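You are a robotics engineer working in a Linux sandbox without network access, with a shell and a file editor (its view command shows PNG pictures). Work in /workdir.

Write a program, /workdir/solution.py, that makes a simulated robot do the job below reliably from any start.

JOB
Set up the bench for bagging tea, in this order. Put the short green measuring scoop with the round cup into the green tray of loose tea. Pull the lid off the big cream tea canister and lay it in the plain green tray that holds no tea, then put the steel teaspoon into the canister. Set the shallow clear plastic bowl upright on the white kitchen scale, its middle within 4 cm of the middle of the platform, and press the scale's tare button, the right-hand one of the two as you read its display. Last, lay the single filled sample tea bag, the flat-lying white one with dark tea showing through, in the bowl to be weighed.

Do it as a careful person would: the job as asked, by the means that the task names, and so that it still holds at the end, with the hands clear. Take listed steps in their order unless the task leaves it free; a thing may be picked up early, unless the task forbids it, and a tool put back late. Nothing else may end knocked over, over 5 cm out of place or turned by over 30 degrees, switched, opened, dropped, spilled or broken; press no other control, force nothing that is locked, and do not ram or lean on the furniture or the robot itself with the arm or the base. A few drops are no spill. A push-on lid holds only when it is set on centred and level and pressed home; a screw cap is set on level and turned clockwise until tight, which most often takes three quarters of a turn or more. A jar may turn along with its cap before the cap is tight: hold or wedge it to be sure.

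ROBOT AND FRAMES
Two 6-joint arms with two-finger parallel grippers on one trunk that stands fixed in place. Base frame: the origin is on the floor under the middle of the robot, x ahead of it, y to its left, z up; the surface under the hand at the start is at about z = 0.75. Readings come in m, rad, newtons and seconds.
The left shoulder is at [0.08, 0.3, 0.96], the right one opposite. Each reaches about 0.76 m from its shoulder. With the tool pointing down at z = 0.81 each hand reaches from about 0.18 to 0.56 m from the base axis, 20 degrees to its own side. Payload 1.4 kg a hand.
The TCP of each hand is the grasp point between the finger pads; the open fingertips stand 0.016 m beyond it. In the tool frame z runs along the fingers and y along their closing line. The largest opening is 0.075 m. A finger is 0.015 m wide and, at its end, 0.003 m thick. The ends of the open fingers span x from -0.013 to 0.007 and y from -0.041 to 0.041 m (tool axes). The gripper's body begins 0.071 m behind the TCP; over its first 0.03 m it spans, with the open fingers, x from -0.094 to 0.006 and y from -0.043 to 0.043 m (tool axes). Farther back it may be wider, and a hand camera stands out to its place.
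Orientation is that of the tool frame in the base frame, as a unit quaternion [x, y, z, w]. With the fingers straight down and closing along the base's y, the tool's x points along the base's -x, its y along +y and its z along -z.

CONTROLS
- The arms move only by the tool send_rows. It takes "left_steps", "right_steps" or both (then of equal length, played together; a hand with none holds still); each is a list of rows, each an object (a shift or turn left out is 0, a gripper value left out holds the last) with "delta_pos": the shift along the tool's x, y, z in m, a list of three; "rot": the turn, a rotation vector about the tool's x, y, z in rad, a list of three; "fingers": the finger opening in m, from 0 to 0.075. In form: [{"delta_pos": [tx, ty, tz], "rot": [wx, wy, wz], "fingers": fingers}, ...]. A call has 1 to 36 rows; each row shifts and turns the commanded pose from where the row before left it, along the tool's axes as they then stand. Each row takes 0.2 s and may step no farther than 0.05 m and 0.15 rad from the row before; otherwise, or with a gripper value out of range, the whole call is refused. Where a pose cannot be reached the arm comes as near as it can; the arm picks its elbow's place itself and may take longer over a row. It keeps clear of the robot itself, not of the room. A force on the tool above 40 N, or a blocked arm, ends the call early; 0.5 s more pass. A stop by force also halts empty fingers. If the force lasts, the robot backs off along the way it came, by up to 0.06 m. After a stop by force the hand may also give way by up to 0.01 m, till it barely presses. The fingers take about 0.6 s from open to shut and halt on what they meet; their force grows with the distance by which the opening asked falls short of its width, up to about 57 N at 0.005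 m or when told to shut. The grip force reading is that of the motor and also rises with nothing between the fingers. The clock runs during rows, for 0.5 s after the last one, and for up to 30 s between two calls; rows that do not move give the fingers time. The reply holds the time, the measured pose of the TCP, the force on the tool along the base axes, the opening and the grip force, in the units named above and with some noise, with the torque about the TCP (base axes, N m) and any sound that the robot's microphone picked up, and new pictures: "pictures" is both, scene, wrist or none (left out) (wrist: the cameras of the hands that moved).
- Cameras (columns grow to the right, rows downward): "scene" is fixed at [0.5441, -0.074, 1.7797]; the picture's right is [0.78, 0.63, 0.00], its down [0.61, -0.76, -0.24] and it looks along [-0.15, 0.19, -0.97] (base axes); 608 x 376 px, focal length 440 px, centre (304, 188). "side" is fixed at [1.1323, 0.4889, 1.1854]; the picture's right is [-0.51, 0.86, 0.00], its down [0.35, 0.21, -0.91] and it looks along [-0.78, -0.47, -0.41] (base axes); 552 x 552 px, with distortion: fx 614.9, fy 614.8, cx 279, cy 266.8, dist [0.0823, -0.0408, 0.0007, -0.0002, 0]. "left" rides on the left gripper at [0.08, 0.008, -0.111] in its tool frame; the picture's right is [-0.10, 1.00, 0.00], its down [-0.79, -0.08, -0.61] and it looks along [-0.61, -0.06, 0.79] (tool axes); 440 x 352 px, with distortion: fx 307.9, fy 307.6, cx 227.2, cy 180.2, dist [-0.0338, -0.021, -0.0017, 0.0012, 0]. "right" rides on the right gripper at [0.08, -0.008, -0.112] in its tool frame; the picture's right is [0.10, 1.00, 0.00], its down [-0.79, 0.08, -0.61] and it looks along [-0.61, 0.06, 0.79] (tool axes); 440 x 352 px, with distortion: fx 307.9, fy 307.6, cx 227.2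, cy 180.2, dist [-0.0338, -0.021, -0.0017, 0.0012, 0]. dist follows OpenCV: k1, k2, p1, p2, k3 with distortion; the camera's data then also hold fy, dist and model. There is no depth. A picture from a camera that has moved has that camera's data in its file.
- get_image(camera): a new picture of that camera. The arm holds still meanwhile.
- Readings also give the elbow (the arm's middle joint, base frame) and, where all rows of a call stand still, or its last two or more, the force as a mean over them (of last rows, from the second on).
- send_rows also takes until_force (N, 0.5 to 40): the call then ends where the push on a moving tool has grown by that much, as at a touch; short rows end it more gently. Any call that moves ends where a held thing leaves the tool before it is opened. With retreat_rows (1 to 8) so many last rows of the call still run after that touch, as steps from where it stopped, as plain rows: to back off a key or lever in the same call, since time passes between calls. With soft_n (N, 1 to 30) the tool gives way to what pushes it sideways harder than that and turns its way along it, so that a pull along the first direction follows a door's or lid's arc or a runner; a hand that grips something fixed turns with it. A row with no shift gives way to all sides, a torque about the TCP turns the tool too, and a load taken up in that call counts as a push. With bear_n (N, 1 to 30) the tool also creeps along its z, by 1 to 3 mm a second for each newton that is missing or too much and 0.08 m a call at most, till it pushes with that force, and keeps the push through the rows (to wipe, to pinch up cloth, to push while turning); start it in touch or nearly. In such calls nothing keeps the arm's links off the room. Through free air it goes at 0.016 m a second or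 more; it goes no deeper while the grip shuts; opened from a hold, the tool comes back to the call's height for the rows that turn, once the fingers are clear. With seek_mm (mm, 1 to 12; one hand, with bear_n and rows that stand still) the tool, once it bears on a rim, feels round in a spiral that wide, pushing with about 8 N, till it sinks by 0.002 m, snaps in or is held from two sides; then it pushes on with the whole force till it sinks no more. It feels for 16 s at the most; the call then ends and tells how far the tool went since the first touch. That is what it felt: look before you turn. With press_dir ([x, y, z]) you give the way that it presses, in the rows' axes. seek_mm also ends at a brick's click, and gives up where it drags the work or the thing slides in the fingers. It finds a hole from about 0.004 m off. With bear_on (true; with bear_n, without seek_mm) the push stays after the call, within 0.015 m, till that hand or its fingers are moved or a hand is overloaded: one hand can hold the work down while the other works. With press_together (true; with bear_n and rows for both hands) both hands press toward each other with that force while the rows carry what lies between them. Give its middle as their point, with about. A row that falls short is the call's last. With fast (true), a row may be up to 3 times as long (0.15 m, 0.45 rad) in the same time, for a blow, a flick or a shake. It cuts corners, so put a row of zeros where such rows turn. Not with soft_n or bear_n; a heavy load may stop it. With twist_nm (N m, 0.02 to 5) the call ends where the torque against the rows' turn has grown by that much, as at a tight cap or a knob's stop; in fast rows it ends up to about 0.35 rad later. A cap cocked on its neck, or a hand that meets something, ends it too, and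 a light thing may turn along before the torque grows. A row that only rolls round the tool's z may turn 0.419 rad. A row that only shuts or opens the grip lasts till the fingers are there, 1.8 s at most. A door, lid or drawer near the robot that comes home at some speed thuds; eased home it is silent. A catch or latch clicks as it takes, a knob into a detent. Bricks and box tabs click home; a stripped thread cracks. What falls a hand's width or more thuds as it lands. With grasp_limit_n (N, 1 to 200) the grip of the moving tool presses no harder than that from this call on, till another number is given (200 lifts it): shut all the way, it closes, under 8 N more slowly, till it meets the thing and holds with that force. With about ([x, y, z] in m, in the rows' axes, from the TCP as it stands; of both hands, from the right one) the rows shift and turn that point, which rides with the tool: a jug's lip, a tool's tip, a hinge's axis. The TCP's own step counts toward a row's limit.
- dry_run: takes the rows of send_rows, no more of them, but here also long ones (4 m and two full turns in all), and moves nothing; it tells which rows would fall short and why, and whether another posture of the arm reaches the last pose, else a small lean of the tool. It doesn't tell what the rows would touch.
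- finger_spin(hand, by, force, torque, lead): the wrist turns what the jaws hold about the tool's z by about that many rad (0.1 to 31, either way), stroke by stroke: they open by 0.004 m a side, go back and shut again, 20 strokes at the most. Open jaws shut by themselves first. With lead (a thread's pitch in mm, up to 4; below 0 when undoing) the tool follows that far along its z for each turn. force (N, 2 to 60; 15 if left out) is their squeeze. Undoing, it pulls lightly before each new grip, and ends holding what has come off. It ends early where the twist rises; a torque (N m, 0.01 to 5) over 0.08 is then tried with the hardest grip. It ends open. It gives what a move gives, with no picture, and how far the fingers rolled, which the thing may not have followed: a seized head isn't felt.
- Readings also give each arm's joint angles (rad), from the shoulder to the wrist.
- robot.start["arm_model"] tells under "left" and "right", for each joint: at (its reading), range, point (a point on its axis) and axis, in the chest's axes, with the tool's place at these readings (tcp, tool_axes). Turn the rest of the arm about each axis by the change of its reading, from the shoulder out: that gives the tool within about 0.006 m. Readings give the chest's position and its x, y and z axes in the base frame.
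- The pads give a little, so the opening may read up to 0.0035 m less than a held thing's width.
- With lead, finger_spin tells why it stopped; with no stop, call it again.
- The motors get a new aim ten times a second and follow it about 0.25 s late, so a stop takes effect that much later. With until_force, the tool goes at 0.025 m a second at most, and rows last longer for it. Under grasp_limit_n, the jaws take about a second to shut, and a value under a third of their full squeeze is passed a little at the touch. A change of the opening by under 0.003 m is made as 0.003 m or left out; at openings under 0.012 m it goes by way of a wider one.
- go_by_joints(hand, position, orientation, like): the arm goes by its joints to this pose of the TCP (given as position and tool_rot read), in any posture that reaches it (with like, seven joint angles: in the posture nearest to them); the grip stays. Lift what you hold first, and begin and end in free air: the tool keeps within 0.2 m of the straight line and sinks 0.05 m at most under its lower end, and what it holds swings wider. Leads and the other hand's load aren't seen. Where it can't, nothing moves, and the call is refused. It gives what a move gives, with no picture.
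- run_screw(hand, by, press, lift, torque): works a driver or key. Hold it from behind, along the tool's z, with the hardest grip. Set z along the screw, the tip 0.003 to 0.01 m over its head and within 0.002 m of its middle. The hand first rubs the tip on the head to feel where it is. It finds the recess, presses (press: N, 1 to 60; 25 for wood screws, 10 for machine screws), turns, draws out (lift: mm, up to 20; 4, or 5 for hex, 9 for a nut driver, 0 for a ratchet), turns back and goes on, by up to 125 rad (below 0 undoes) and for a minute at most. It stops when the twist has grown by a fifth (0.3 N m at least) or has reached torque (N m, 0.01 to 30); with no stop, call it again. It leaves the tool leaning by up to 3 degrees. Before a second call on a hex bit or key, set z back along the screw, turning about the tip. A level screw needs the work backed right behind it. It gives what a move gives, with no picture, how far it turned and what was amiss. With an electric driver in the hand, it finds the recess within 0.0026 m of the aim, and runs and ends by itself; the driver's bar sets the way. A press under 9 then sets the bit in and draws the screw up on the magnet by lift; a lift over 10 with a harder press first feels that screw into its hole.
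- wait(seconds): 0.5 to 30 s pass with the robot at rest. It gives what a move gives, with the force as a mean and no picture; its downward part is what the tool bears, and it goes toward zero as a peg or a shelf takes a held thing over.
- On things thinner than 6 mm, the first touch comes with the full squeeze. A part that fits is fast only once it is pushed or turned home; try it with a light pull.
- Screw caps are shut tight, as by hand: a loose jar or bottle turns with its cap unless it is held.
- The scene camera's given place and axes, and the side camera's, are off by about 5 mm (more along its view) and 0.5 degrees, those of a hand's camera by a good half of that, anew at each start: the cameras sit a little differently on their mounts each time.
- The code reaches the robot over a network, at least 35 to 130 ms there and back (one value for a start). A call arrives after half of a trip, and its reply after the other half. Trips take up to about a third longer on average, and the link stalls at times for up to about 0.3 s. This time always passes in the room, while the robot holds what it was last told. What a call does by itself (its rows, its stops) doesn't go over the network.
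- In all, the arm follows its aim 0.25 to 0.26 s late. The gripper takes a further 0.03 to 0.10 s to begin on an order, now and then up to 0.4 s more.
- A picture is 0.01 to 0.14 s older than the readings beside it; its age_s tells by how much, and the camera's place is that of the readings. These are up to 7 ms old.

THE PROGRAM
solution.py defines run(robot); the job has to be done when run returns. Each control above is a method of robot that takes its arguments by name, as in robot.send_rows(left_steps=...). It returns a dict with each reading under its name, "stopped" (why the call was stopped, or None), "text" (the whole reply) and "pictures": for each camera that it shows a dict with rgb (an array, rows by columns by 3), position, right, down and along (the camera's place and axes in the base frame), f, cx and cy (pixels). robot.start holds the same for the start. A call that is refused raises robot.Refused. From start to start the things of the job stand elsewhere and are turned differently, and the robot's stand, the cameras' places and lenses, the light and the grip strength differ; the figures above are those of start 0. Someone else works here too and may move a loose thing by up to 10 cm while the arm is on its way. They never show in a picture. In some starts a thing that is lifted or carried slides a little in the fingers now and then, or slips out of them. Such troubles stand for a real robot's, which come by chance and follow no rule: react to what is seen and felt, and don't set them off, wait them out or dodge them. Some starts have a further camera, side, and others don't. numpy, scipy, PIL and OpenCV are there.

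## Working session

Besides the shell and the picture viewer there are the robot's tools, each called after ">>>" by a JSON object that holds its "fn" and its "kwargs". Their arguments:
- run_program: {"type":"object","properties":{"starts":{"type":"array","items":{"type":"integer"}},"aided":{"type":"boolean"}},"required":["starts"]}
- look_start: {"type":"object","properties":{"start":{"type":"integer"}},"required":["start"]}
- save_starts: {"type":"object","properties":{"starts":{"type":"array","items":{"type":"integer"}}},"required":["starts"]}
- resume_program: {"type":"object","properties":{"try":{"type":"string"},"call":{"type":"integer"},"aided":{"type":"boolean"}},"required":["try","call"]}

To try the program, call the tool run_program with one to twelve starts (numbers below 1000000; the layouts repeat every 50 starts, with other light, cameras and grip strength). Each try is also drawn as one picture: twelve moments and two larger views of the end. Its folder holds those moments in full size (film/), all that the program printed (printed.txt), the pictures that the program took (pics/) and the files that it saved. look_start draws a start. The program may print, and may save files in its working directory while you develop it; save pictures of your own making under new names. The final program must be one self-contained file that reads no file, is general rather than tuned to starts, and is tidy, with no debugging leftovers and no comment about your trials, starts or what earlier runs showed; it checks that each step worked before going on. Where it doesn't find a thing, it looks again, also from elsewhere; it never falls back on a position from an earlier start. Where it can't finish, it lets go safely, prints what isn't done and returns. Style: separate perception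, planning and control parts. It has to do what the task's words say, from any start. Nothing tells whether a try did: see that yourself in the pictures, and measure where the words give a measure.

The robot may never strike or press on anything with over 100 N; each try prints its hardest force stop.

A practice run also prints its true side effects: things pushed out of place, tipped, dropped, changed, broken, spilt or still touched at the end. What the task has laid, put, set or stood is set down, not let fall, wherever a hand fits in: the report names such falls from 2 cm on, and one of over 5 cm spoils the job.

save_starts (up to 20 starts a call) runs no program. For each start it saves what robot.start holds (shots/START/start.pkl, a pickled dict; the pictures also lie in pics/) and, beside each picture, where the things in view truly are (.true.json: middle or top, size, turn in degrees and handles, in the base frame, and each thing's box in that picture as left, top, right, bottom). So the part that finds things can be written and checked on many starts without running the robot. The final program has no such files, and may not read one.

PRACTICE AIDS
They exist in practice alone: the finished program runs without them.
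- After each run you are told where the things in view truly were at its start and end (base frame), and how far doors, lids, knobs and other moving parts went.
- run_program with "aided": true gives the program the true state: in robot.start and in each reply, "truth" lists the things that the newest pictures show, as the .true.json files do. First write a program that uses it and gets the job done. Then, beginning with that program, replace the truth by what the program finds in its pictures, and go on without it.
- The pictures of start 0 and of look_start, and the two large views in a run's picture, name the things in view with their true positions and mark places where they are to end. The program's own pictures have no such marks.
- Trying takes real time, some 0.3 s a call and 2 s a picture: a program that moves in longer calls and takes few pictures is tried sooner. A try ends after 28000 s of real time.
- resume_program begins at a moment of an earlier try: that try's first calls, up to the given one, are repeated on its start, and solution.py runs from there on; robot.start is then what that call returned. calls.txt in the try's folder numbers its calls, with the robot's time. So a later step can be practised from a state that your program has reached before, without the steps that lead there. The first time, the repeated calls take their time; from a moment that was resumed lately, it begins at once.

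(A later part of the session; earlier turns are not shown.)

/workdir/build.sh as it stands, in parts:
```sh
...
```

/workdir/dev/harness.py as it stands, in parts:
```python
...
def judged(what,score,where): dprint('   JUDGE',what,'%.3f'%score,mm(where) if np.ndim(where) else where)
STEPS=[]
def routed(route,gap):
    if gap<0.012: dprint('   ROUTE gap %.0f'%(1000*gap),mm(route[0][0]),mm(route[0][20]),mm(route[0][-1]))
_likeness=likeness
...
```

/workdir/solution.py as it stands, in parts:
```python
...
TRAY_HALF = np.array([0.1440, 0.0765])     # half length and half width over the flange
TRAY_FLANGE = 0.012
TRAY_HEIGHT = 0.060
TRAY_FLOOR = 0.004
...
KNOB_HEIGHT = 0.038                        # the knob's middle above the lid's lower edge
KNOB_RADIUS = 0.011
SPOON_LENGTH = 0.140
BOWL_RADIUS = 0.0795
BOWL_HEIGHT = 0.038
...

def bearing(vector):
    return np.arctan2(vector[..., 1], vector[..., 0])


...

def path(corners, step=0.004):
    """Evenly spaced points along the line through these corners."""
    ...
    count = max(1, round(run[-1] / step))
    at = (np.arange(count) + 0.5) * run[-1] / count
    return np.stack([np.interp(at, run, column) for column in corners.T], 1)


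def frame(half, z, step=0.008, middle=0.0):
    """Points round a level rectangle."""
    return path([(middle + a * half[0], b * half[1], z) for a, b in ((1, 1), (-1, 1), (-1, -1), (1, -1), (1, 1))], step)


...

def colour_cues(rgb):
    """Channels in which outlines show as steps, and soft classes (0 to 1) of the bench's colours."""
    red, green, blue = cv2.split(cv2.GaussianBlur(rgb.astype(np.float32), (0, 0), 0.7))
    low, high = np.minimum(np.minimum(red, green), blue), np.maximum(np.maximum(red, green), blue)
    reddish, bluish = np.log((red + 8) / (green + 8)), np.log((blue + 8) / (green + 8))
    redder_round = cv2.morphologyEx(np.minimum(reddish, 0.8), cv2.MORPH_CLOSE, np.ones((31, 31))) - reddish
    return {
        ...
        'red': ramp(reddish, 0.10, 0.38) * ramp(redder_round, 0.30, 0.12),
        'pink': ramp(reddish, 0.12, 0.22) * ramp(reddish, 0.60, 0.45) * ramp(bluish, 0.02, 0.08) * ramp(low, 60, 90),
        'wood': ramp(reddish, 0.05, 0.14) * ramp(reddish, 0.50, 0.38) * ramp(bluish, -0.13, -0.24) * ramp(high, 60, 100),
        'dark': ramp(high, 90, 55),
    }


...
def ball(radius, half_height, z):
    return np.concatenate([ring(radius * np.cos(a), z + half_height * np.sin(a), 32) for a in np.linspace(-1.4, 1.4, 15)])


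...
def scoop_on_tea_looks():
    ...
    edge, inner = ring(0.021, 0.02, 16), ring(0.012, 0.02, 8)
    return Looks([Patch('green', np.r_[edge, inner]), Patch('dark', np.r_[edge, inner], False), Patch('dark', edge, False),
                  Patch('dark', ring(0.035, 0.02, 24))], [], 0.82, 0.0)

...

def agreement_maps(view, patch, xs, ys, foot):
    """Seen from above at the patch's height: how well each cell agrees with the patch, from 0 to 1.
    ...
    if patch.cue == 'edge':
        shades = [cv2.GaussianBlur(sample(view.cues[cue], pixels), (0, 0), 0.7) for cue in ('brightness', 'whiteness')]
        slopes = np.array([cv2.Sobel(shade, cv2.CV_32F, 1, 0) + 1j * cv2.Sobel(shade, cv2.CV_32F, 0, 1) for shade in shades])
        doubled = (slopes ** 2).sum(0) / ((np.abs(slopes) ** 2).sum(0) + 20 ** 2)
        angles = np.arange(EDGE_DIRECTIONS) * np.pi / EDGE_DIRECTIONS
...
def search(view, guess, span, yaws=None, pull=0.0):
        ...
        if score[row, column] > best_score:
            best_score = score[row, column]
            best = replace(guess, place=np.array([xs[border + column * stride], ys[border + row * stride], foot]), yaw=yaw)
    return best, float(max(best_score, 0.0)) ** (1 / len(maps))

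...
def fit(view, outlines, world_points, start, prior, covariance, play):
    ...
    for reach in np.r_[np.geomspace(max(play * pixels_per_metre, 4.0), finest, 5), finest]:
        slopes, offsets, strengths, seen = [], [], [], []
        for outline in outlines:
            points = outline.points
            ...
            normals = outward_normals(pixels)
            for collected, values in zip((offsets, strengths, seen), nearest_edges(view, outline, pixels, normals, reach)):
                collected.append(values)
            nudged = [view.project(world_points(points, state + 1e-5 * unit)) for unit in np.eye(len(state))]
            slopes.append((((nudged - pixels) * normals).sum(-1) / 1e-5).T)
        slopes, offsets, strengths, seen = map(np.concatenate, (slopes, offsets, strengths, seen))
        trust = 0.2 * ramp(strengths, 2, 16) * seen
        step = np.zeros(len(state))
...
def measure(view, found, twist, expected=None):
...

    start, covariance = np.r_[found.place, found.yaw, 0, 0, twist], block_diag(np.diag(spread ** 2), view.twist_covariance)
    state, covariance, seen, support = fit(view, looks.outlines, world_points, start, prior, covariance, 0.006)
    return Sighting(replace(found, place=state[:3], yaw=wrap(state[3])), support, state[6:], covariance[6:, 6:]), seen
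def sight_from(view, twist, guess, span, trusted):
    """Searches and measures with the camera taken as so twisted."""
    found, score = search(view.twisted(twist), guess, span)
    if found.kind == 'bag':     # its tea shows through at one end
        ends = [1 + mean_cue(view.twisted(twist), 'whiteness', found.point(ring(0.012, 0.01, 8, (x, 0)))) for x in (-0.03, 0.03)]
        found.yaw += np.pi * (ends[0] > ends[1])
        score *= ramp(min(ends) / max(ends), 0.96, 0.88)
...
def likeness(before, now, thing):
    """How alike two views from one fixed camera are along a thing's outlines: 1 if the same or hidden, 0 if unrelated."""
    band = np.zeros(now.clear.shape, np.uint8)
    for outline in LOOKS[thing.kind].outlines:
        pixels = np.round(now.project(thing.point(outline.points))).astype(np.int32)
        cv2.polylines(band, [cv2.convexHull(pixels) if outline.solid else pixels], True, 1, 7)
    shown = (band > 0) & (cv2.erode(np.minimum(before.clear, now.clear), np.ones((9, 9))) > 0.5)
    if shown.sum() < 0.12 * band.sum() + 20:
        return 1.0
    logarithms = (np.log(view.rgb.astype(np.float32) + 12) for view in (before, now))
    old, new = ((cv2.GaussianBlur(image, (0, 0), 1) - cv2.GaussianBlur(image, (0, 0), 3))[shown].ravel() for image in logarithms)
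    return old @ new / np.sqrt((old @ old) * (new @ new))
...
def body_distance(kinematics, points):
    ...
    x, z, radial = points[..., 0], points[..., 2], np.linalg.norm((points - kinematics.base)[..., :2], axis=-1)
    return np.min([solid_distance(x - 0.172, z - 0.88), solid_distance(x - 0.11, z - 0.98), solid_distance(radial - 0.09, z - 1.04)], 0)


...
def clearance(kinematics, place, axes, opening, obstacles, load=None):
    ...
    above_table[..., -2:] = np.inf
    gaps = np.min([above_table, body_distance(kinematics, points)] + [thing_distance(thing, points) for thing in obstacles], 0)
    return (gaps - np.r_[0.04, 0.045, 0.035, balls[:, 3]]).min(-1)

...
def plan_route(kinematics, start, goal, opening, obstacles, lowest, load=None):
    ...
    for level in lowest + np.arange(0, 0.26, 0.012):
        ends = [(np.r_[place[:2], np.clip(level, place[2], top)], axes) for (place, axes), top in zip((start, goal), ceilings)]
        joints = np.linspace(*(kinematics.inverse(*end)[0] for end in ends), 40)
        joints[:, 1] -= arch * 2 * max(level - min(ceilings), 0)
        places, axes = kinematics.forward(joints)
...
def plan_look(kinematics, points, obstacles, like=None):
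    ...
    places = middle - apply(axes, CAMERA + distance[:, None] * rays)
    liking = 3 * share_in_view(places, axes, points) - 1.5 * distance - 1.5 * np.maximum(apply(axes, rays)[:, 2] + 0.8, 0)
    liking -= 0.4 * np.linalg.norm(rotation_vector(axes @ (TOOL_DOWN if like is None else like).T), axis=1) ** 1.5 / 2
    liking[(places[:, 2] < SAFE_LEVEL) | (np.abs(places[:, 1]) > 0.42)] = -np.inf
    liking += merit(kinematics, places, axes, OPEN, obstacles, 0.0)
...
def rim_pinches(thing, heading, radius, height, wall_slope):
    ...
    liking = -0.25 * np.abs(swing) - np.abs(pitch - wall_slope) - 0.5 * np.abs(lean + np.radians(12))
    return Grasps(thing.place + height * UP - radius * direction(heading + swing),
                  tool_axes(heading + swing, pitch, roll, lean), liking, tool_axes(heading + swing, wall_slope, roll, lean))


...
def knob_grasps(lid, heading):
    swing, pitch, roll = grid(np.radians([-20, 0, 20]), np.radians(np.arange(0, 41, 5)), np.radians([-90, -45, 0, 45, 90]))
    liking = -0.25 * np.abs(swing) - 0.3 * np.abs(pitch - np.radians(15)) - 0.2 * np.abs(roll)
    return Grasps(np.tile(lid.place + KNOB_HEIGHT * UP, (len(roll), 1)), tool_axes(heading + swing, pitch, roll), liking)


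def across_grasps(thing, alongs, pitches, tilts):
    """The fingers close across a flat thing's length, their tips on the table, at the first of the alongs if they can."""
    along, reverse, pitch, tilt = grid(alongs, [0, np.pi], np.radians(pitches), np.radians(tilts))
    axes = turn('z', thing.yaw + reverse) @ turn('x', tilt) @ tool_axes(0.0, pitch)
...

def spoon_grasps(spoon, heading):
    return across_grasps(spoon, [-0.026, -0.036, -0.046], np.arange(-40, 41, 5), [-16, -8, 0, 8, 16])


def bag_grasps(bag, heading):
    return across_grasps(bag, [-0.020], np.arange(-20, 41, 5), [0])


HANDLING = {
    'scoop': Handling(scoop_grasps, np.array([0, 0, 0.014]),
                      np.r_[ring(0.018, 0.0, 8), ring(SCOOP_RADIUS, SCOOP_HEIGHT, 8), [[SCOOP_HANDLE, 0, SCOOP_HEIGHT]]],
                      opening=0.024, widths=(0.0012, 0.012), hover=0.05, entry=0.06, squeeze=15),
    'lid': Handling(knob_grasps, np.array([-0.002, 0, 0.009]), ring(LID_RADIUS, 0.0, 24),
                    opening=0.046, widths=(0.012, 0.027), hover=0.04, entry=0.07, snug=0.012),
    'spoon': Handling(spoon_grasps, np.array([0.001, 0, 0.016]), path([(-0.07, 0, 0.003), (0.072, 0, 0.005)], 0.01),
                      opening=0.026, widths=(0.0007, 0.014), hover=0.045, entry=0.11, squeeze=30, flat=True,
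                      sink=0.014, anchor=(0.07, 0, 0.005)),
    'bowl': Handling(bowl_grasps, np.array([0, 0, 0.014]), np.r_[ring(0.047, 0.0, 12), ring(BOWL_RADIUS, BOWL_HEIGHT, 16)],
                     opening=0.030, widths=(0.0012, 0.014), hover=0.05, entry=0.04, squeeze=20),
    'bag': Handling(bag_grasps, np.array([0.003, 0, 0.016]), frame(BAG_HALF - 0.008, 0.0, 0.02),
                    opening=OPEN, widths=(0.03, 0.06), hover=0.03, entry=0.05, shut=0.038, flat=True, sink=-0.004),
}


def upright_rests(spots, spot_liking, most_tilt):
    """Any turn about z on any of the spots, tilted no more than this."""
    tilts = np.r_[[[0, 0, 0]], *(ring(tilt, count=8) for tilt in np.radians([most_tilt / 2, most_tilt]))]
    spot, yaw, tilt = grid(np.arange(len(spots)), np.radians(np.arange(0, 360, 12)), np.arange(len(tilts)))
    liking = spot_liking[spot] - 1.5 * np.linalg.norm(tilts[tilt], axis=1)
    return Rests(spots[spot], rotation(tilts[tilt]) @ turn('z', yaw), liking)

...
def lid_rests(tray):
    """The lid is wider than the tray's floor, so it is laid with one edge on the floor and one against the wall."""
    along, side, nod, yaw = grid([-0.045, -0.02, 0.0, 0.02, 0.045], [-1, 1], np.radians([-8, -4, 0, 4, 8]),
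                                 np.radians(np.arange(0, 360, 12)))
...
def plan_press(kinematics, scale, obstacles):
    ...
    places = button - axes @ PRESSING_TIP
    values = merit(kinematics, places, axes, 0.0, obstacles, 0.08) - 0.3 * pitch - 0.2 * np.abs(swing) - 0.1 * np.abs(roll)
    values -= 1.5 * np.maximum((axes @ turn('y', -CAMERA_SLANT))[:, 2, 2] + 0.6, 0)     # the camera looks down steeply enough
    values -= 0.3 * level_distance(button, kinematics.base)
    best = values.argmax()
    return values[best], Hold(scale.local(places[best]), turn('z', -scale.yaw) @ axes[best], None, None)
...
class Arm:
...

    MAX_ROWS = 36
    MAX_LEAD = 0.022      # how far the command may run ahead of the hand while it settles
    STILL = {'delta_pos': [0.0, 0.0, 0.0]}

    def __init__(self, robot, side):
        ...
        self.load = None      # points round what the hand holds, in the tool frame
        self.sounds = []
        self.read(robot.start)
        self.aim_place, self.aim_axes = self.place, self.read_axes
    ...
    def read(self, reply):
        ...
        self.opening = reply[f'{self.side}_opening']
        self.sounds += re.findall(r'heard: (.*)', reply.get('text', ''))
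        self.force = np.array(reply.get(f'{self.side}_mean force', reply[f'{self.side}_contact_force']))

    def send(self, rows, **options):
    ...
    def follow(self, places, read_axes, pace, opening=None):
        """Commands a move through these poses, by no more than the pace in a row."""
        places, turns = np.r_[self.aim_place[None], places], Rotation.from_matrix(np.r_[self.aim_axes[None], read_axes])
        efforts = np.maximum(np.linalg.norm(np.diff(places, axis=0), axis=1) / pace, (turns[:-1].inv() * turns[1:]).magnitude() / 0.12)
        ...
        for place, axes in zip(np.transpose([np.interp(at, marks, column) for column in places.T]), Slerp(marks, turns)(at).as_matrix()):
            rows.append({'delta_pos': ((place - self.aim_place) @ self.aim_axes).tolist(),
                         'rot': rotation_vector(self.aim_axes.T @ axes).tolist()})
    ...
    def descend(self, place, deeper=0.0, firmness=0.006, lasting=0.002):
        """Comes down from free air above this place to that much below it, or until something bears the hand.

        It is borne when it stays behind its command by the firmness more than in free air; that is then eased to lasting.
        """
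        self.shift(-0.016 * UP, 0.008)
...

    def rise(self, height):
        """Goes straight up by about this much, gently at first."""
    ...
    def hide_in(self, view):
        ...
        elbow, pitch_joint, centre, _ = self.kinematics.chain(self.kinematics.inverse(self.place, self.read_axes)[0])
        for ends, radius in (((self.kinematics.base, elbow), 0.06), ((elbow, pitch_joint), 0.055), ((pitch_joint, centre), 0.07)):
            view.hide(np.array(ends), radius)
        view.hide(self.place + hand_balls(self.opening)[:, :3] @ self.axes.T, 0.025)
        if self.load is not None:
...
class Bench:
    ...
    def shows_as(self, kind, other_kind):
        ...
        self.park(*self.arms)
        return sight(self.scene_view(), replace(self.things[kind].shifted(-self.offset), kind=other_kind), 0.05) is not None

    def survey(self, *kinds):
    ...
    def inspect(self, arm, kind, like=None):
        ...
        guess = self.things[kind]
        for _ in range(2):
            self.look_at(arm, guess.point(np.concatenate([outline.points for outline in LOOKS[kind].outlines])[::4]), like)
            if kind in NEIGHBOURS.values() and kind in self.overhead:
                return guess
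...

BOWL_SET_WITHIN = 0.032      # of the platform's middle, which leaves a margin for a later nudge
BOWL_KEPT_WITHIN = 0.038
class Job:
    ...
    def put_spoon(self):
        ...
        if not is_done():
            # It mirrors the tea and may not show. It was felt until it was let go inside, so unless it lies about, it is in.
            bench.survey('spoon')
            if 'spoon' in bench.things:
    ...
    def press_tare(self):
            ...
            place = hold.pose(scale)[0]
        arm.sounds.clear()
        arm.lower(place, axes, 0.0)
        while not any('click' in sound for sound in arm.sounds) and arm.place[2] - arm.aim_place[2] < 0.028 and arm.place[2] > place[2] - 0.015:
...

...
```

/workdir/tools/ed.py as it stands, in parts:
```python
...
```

```bash
cd /workdir && rm -rf dev/src_025 && cp -r src dev/src_025 && cat > /tmp/e.py <<'EOF'
exec(open('/workdir/tools/ed.py').read())
import re
for c in ('TRAY_FLANGE = 0.012\n','KNOB_RADIUS = 0.011\n','SPOON_LENGTH = 0.140\n'): sub(H,c,'')
sub(H,'''def bearing(vector):''','''def sweep(first, last, step):
    """Angles in rad from the first to the last, which are given in degrees like the step."""
    return np.radians(np.arange(first, last + step / 2, step))


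def bearing(vector):''')
sub(H,'''def path(corners, step=0.004):''','''def between(at, marks, points):
    """Points interpolated at these values of a parameter that has the marks at the given points."""
    return np.stack([np.interp(at, marks, column) for column in points.T], 1)


def path(corners, step=0.004):''')
sub(H,'''    at = (np.arange(count) + 0.5) * run[-1] / count
    return np.stack([np.interp(at, run, column) for column in corners.T], 1)
''','''    return between((np.arange(count) + 0.5) * run[-1] / count, run, corners)
''')
sub(H,'''    return path([(middle + a * half[0], b * half[1], z) for a, b in ((1, 1), (-1, 1), (-1, -1), (1, -1), (1, 1))], step)''',
'''    signs = ((1, 1), (-1, 1), (-1, -1), (1, -1), (1, 1))
    return path([(middle + a * half[0], b * half[1], z) for a, b in signs], step)''')
for f in (V,K,P):
    s=open(f).read()
    def rep(m):
        a,b,c=map(int,m.groups()); last=a+((b-1-a)//c)*c
        return f'sweep({a}, {last}, {c})'
    s=re.sub(r'np\.radians\(np\.arange\((-?\d+), (-?\d+), (\d+)\)\)',rep,s); open(f,'w').write(s)
# vision
sub(V,"""        'pink': ramp(reddish, 0.12, 0.22) * ramp(reddish, 0.60, 0.45) * ramp(bluish, 0.02, 0.08) * ramp(low, 60, 90),
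        'wood': ramp(reddish, 0.05, 0.14) * ramp(reddish, 0.50, 0.38) * ramp(bluish, -0.13, -0.24) * ramp(high, 60, 100),
""","""        'pink': band(reddish, 0.12, 0.22, 0.45, 0.60) * ramp(bluish, 0.02, 0.08) * ramp(low, 60, 90),
        'wood': band(reddish, 0.05, 0.14, 0.38, 0.50) * ramp(bluish, -0.13, -0.24) * ramp(high, 60, 100),
""")
sub(V,"""def colour_cues(rgb):""","""def band(values, zero, one, last_one, last_zero):
    return ramp(values, zero, one) * ramp(values, last_zero, last_one)


def blurred(image, sigma):
    return cv2.GaussianBlur(image, (0, 0), sigma)


def colour_cues(rgb):""")
sub(V,"cv2.split(cv2.GaussianBlur(rgb.astype(np.float32), (0, 0), 0.7))","cv2.split(blurred(rgb.astype(np.float32), 0.7))")
sub(V,"redder_round","below_surroundings",0)
sub(V,"""    return np.concatenate([ring(radius * np.cos(a), z + half_height * np.sin(a), 32) for a in np.linspace(-1.4, 1.4, 15)])""",
"""    latitudes = np.linspace(-1.4, 1.4, 15)
    return np.concatenate([ring(radius * np.cos(angle), z + half_height * np.sin(angle), 32) for angle in latitudes])""")
sub(V,"""    return Looks([Patch('green', np.r_[edge, inner]), Patch('dark', np.r_[edge, inner], False), Patch('dark', edge, False),
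                  Patch('dark', ring(0.035, 0.02, 24))], [], 0.82, 0.0)""","""    patches = [Patch('green', np.r_[edge, inner]), Patch('dark', np.r_[edge, inner], False), Patch('dark', edge, False),
               Patch('dark', ring(0.035, 0.02, 24))]
    return Looks(patches, [], 0.82, 0.0)""")
sub(V,"""        shades = [cv2.GaussianBlur(sample(view.cues[cue], pixels), (0, 0), 0.7) for cue in ('brightness', 'whiteness')]
        slopes = np.array([cv2.Sobel(shade, cv2.CV_32F, 1, 0) + 1j * cv2.Sobel(shade, cv2.CV_32F, 0, 1) for shade in shades])
""","""        slopes = np.array([gradient(blurred(sample(view.cues[cue], pixels), 0.7)) for cue in ('brightness', 'whiteness')])
""".replace("        slopes = np.array([gradient(blurred(sample(view.cues[cue], pixels), 0.7)) for cue in ('brightness', 'whiteness')])\n",
"""        shades = [sample(view.cues[cue], pixels) for cue in ('brightness', 'whiteness')]
        slopes = np.array([gradient(blurred(shade, 0.7)) for shade in shades])
"""))
sub(V,"""def agreement_maps(""","""def gradient(image):
    \"\"\"The slopes to the right and downward as the two parts of a complex number.\"\"\"
    return cv2.Sobel(image, cv2.CV_32F, 1, 0) + 1j * cv2.Sobel(image, cv2.CV_32F, 0, 1)


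def agreement_maps(""")
sub(V,"""            best_score = score[row, column]
            best = replace(guess, place=np.array([xs[border + column * stride], ys[border + row * stride], foot]), yaw=yaw)
""","""            place = np.array([xs[border + column * stride], ys[border + row * stride], foot])
            best, best_score = replace(guess, place=place, yaw=yaw), score[row, column]
""")
sub(V,"""        slopes, offsets, strengths, seen = [], [], [], []
""","""        parts = []
""")
sub(V,"""            for collected, values in zip((offsets, strengths, seen), nearest_edges(view, outline, pixels, normals, reach)):
                collected.append(values)
""","")
sub(V,"""            slopes.append((((nudged - pixels) * normals).sum(-1) / 1e-5).T)
        slopes, offsets, strengths, seen = map(np.concatenate, (slopes, offsets, strengths, seen))
""","""            slopes = (((nudged - pixels) * normals).sum(-1) / 1e-5).T
            parts.append((slopes, *nearest_edges(view, outline, pixels, normals, reach)))
        slopes, offsets, strengths, seen = map(np.concatenate, zip(*parts))
""")
sub(V,"""    start, covariance = np.r_[found.place, found.yaw, 0, 0, twist], block_diag(np.diag(spread ** 2), view.twist_covariance)
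""","""    start = np.r_[found.place, found.yaw, 0, 0, twist]
    covariance = block_diag(np.diag(spread ** 2), view.twist_covariance)
""")
sub(V,"""    found, score = search(view.twisted(twist), guess, span)
    if found.kind == 'bag':     # its tea shows through at one end
        ends = [1 + mean_cue(view.twisted(twist), 'whiteness', found.point(ring(0.012, 0.01, 8, (x, 0)))) for x in (-0.03, 0.03)]
""","""    turned = view.twisted(twist)
    found, score = search(turned, guess, span)
    if found.kind == 'bag':     # its tea shows through at one end
        ends = [1 + mean_cue(turned, 'whiteness', found.point(ring(0.012, 0.01, 8, (x, 0)))) for x in (-0.03, 0.03)]
""")
sub(V,'''"""How alike two views from one fixed camera are along a thing's outlines: 1 if the same or hidden, 0 if unrelated."""''',
'''"""How alike two views from a fixed camera are along a thing's outlines: 1 if same or hidden, 0 if unrelated."""''')
sub(V,"""    band = np.zeros(now.clear.shape, np.uint8)""","""    strip = np.zeros(now.clear.shape, np.uint8)""")
sub(V,"cv2.polylines(band,","cv2.polylines(strip,"); sub(V,"(band > 0)","(strip > 0)"); sub(V,"0.12 * band.sum()","0.12 * strip.sum()")
sub(V,"((cv2.GaussianBlur(image, (0, 0), 1) - cv2.GaussianBlur(image, (0, 0), 3))[shown]","((blurred(image, 1) - blurred(image, 3))[shown]")
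# kinematics
sub(K,"""    return np.min([solid_distance(x - 0.172, z - 0.88), solid_distance(x - 0.11, z - 0.98), solid_distance(radial - 0.09, z - 1.04)], 0)
""","""    to_trunk = np.minimum(solid_distance(x - 0.172, z - 0.88), solid_distance(x - 0.11, z - 0.98))
    return np.minimum(to_trunk, solid_distance(radial - 0.09, z - 1.04))
""")
sub(K,"""    gaps = np.min([above_table, body_distance(kinematics, points)] + [thing_distance(thing, points) for thing in obstacles], 0)
""","""    to_things = [thing_distance(thing, points) for thing in obstacles]
    gaps = np.min([above_table, body_distance(kinematics, points), *to_things], 0)
""")
sub(K,"""        ends = [(np.r_[place[:2], np.clip(level, place[2], top)], axes) for (place, axes), top in zip((start, goal), ceilings)]
""","""        ends = [(np.r_[place[:2], np.clip(level, place[2], top)], axes)
                for (place, axes), top in zip((start, goal), ceilings)]
""")
sub(K,"""    liking = 3 * share_in_view(places, axes, points) - 1.5 * distance - 1.5 * np.maximum(apply(axes, rays)[:, 2] + 0.8, 0)
""","""    liking = 3 * share_in_view(places, axes, points) - 1.5 * distance
    liking -= 1.5 * np.maximum(apply(axes, rays)[:, 2] + 0.8, 0)     # it looks down steeply
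""")
# planning
sub(P,"""    return Grasps(thing.place + height * UP - radius * direction(heading + swing),
                  tool_axes(heading + swing, pitch, roll, lean), liking, tool_axes(heading + swing, wall_slope, roll, lean))
""","""    contacts = thing.place + height * UP - radius * direction(heading + swing)
    axes, seated = (tool_axes(heading + swing, angle, roll, lean) for angle in (pitch, wall_slope))
    return Grasps(contacts, axes, liking, seated)
""")
sub(P,"""    return Grasps(np.tile(lid.place + KNOB_HEIGHT * UP, (len(roll), 1)), tool_axes(heading + swing, pitch, roll), liking)
""","""    contacts = np.tile(lid.place + KNOB_HEIGHT * UP, (len(roll), 1))
    return Grasps(contacts, tool_axes(heading + swing, pitch, roll), liking)
""")
sub(P,'''"""The fingers close across a flat thing's length, their tips on the table, at the first of the alongs if they can."""''',
'''"""The fingers close across a flat thing, their tips on the table, best at the first of the places along it."""''')
sub(P,"grid(alongs, [0, np.pi], np.radians(pitches), np.radians(tilts))","grid(alongs, [0, np.pi], pitches, tilts)")
sub(P,"np.arange(-40, 41, 5), [-16, -8, 0, 8, 16])","sweep(-40, 40, 5), sweep(-16, 16, 8))")
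sub(P,"np.arange(-20, 41, 5), [0])","sweep(-20, 40, 5), [0.0])")
sub(P,"def spoon_grasps(spoon, heading):","def spoon_grasps(spoon, _heading):"); sub(P,"def bag_grasps(bag, heading):","def bag_grasps(bag, _heading):")
cut(P,"HANDLING = {","def upright_rests","""HANDLING = {
    'scoop': Handling(
        scoop_grasps, pad=np.array([0, 0, 0.014]),
        body=np.r_[ring(0.018, 0.0, 8), ring(SCOOP_RADIUS, SCOOP_HEIGHT, 8), [[SCOOP_HANDLE, 0, SCOOP_HEIGHT]]],
        opening=0.024, widths=(0.0012, 0.012), hover=0.05, entry=0.06, squeeze=15),
    'lid': Handling(
        knob_grasps, pad=np.array([-0.002, 0, 0.009]), body=ring(LID_RADIUS, 0.0, 24),
        opening=0.046, widths=(0.012, 0.027), hover=0.04, entry=0.07, snug=0.012),
    'spoon': Handling(
        spoon_grasps, pad=np.array([0.001, 0, 0.016]), body=path([(-0.07, 0, 0.003), (0.072, 0, 0.005)], 0.01),
        opening=0.026, widths=(0.0007, 0.014), hover=0.045, entry=0.11, squeeze=30, flat=True, sink=0.014,
        anchor=(0.07, 0, 0.005)),
    'bowl': Handling(
        bowl_grasps, pad=np.array([0, 0, 0.014]), body=np.r_[ring(0.047, 0.0, 12), ring(BOWL_RADIUS, BOWL_HEIGHT, 16)],
        opening=0.030, widths=(0.0012, 0.014), hover=0.05, entry=0.04, squeeze=20),
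    'bag': Handling(
        bag_grasps, pad=np.array([0.003, 0, 0.016]), body=frame(BAG_HALF - 0.008, 0.0, 0.02),
        opening=OPEN, widths=(0.03, 0.06), hover=0.03, entry=0.05, shut=0.038, flat=True, sink=-0.004),
}


""")
sub(P,"np.radians([20, 28, 36]), *[sweep(0, 345, 15)] * 2)","sweep(20, 36, 8), sweep(0, 345, 15), sweep(0, 345, 15))")
sub(P,"np.radians([-90, -45, 0, 45, 90])","sweep(-90, 90, 45)"); sub(P,"np.radians([-8, -4, 0, 4, 8])","sweep(-8, 8, 4)")
sub(P,"""    values = merit(kinematics, places, axes, 0.0, obstacles, 0.08) - 0.3 * pitch - 0.2 * np.abs(swing) - 0.1 * np.abs(roll)
    values -= 1.5 * np.maximum((axes @ turn('y', -CAMERA_SLANT))[:, 2, 2] + 0.6, 0)     # the camera looks down steeply enough
    values -= 0.3 * level_distance(button, kinematics.base)
""","""    values = merit(kinematics, places, axes, 0.0, obstacles, 0.08) - 0.3 * level_distance(button, kinematics.base)
    values -= 0.3 * pitch + 0.2 * np.abs(swing) + 0.1 * np.abs(roll)
    values -= 1.5 * np.maximum((axes @ turn('y', -CAMERA_SLANT))[:, 2, 2] + 0.6, 0)     # the camera looks down steeply
""")
# control
cut(C,"        places, turns = np.r_[self.aim_place[None]","            rows.append({'delta_pos'","""        places = np.r_[self.aim_place[None], places]
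        turns = Rotation.from_matrix(np.r_[self.aim_axes[None], read_axes])
        lengths, angles = np.linalg.norm(np.diff(places, axis=0), axis=1), (turns[:-1].inv() * turns[1:]).magnitude()
        marks = np.r_[0, np.cumsum(np.maximum(lengths / pace, angles / self.MAX_TURN) + 1e-6)]
        at = np.linspace(0, marks[-1], int(marks[-1]) + 2)[1:]
        rows = []
        for place, axes in zip(between(at, marks, places), Slerp(marks, turns)(at).as_matrix()):
""")
sub(C,"    MAX_ROWS = 36\n","    MAX_ROWS = 36\n    MAX_TURN = 0.12       # in one row\n")
sub(C,'''        """Comes down from free air above this place to that much below it, or until something bears the hand.

        It is borne when it stays behind its command by the firmness more than in free air; that is then eased to lasting.
''','''        """Comes down from free air above this place to that much below it, or until something bears the hand.

        It is borne once it lags its command by the firmness more than in free air; that is then eased to lasting.
''')
sub(C,"""        for ends, radius in (((self.kinematics.base, elbow), 0.06), ((elbow, pitch_joint), 0.055), ((pitch_joint, centre), 0.07)):
            view.hide(np.array(ends), radius)
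""","""        joints = np.array([self.kinematics.base, elbow, pitch_joint, centre])
        for link, radius in enumerate((0.06, 0.055, 0.07)):
            view.hide(joints[link:link + 2], radius)
""")
sub(C,"""        self.sounds = []
""","""        self.clicked = False
""")
sub(C,"""        self.sounds += re.findall(r'heard: (.*)', reply.get('text', ''))
        self.force = np.array(reply.get(f'{self.side}_mean force', reply[f'{self.side}_contact_force']))
""","""        self.clicked |= bool(re.search(r'heard: .*click', reply.get('text', '')))
""")
sub(C,"""    def rise(self, height):""","""    def press(self, place, axes):
        \"\"\"Pushes down on a button at this place, a little past its click. Tells whether it has clicked.\"\"\"
        self.clicked = False
        self.lower(place, axes)
        note('touch', 'tare', self, place, axes)
        while not self.clicked and self.place[2] - self.aim_place[2] < 0.028 and self.place[2] > place[2] - 0.015:
            self.shift(-0.004 * UP)
            note('press', 'tare', self, place, axes)
        self.shift(-0.009 * UP)
        note('pressed', 'tare', self, place, axes)
        return self.clicked

    def rise(self, height):""")
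cut(J,"        arm.sounds.clear()\n","        arm.follow([place + 0.015 * UP","        clicked = arm.press(place, axes)\n")
sub(J,"        if not any('click' in sound for sound in arm.sounds):\n","        if not clicked:\n")
sub(B,"""        return sight(self.scene_view(), replace(self.things[kind].shifted(-self.offset), kind=other_kind), 0.05) is not None
""","""        guess = replace(self.things[kind].shifted(-self.offset), kind=other_kind)
        return sight(self.scene_view(), guess, 0.05) is not None
""")
sub(B,"""        for _ in range(2):
            self.look_at(arm, guess.point(np.concatenate([outline.points for outline in LOOKS[kind].outlines])[::4]), like)
""","""        points = guess.point(np.concatenate([outline.points for outline in LOOKS[kind].outlines])[::4])
        for _ in range(2):
            self.look_at(arm, points, like)
""")
sub(J,"""            # It mirrors the tea and may not show. It was felt until it was let go inside, so unless it lies about, it is in.
""","""            # Steel that mirrors the tea may not show. It was held until it was inside, so it is in unless it lies about.
""".replace("so it is in unless it lies about","so only a stray spoon tells otherwise").replace("            # Steel that mirrors the tea may not show. It was held until it was inside, so only a stray spoon tells otherwise.","            # Steel that mirrors the tea may not show. It was felt until it was let go inside the canister,\n            # so it is in there unless it is seen lying elsewhere."))
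sub(J,"""        self.attempt(lambda: self.bench.survey('tea tray', 'plain tray', 'scoop', 'canister', 'spoon', 'bowl', 'scale', 'basket', 'bag'))
""","""        self.attempt(partial(self.bench.survey, *KINDS_AT_START))
""")
sub(J,"BOWL_SET_WITHIN = 0.032 ","KINDS_AT_START = ('tea tray', 'plain tray', 'scoop', 'canister', 'spoon', 'bowl', 'scale', 'basket', 'bag')\nBOWL_SET_WITHIN = 0.032 ")
# the harness keeps the force
sub('/workdir/dev/harness.py',"STEPS=[]\n","STEPS=[]\nArm.force=property(lambda a: np.array(a.reply.get(f'{a.side}_mean force', a.reply[f'{a.side}_contact_force'])))\n")
EOF
python3 /tmp/e.py && ./build.sh final && python3 tools/unused.py; awk 'length>120{print FILENAME":"FNR": "$0}' src/*.py; grep -n "sweep\|np.radians" src/*.py | cut -c1-150; grep -n "\.force\|\.reply" solution.py
```

```text
unused var spoon_grasps _heading
unused var bag_grasps _heading
unused def __missing__
const TCP
const MORPH_CLOSE
const INTER_LINEAR
src/10_head.py:73:def sweep(first, last, step):
src/10_head.py:75:    return np.radians(np.arange(first, last + step / 2, step))
src/20_vision.py:393:    if np.trace(view.twist_covariance) > np.radians(3) ** 2:
src/20_vision.py:394:        twists = [np.radians([x, y, 0]) for x in (-3.5, 0, 3.5) for y in (-3.5, 0, 3.5)]
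src/20_vision.py:401:    found, score = search(view, thing, 0.016, thing.yaw + np.radians([-4, 0, 4]), pull=0.25)
src/20_vision.py:449:    start, swing = grid(np.arange(len(rim)), sweep(-40, 40, 2))
src/20_vision.py:484:        self.wrist_axes, self.wrist_covariance = np.eye(3), np.eye(3) * np.radians(3) ** 2
src/20_vision.py:505:        covariance = self.wrist_covariance + np.eye(3) * np.radians(0.4) ** 2
src/30_kin.py:90:CAMERA_SLANT = np.radians(37.6)
src/30_kin.py:218:    swing, pitch, roll = grid(np.radians([-25, 0, 25]), sweep(-20, 40, 10), sweep(-135, 135, 45))
src/30_kin.py:222:    chosen, slant, distance = grid(np.arange(len(turns)), np.radians([18, 24, 30, 36]), np.arange(0.2, 0.46, 0.04))
src/35_plan.py:56:    swing, pitch, roll, lean = grid(sweep(-60, 60, 15), sweep(18, 50, 4),
src/35_plan.py:57:                                    np.radians([-90, 90]), np.radians([-22, -12, -2]))
src/35_plan.py:58:    liking = -0.25 * np.abs(swing) - np.abs(pitch - wall_slope) - 0.5 * np.abs(lean + np.radians(12))
src/35_plan.py:65:    grasps = rim_pinches(scoop, heading, 0.0215, 0.013, np.radians(18))
src/35_plan.py:67:    grasps.liking -= 3 * np.maximum(np.radians(62) - from_handle, 0)
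src/35_plan.py:72:    return rim_pinches(bowl, heading, 0.072, 0.021, np.radians(22))
src/35_plan.py:76:    swing, pitch, roll = grid(np.radians([-20, 0, 20]), sweep(0, 40, 5), sweep(-90, 90, 45))
src/35_plan.py:77:    liking = -0.25 * np.abs(swing) - 0.3 * np.abs(pitch - np.radians(15)) - 0.2 * np.abs(roll)
src/35_plan.py:86:    liking = -0.4 * np.abs(pitch - np.radians(5)) - 13 * tilt ** 2 - 10 * np.abs(along - alongs[0])
src/35_plan.py:91:    return across_grasps(spoon, [-0.026, -0.036, -0.046], sweep(-40, 40, 5), sweep(-16, 16, 8))
src/35_plan.py:95:    return across_grasps(bag, [-0.020], sweep(-20, 40, 5), [0.0])
src/35_plan.py:121:    tilts = np.r_[[[0, 0, 0]], *(ring(tilt, count=8) for tilt in np.radians([most_tilt / 2, most_tilt]))]
src/35_plan.py:122:    spot, yaw, tilt = grid(np.arange(len(spots)), sweep(0, 348, 12), np.arange(len(tilts)))
src/35_plan.py:137:    along, side, nod, yaw = grid([-0.045, -0.02, 0.0, 0.02, 0.045], [-1, 1], sweep(-8, 8, 4),
src/35_plan.py:138:                                 sweep(0, 348, 12))
src/35_plan.py:139:    axes = turn('z', tray.yaw) @ turn('y', nod) @ turn('x', side * np.radians(30)) @ turn('z', yaw)
src/35_plan.py:146:    height, slant, toward, spin = grid([0.01, 0.02, 0.03], sweep(20, 36, 8), sweep(0, 345, 15), sweep(0, 345, 15))
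src/35_plan.py:150:                 -0.5 * np.abs(slant - np.radians(28)) - 20 * (height - 0.01))
src/35_plan.py:204:    swing, pitch, roll = grid(sweep(-30, 30, 15), sweep(0, 40, 5), sweep(-90, 90, 15))
src/45_bench.py:7:PARKING = {'left': (np.array([0.22, 0.50, 1.0]), tool_axes(np.radians(50), np.radians(5))),
src/45_bench.py:8:           'right': (np.array([0.26, -0.34, 1.0]), tool_axes(np.radians(-10), np.radians(5)))}
1142:        self.reply = reply
1152:                trouble = self.reply['stopped'] or ('out of reach' in self.reply['text'] and 'it fell short')
1250:        view = self.camera.view(self.reply['pictures'][self.side], self.place, self.read_axes, self.opening)
```

```bash
cd /workdir && cat > /tmp/e.py <<'EOF'
exec(open('/workdir/tools/ed.py').read())
sub(P,"""grid(sweep(-60, 60, 15), sweep(18, 50, 4),
                                    np.radians([-90, 90]), np.radians([-22, -12, -2]))""","""grid(sweep(-60, 60, 15), sweep(18, 50, 4), np.radians([-90, 90]), sweep(-22, -2, 10))""")
sub(P,"""sweep(-8, 8, 4),
                                 sweep(0, 348, 12))""","""sweep(-8, 8, 4), sweep(0, 348, 12))""")
sub(K,"np.radians([-25, 0, 25])","sweep(-25, 25, 25)"); sub(K,"np.radians([18, 24, 30, 36])","sweep(18, 36, 6)"); sub(P,"np.radians([-20, 0, 20])","sweep(-20, 20, 20)")
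sub(V,"np.radians([-4, 0, 4])","sweep(-4, 4, 4)")
EOF
python3 /tmp/e.py; awk 'length>120{print FILENAME":"FNR": "$0}' src/*.py; ./build.sh
```

```text
(no output)
```

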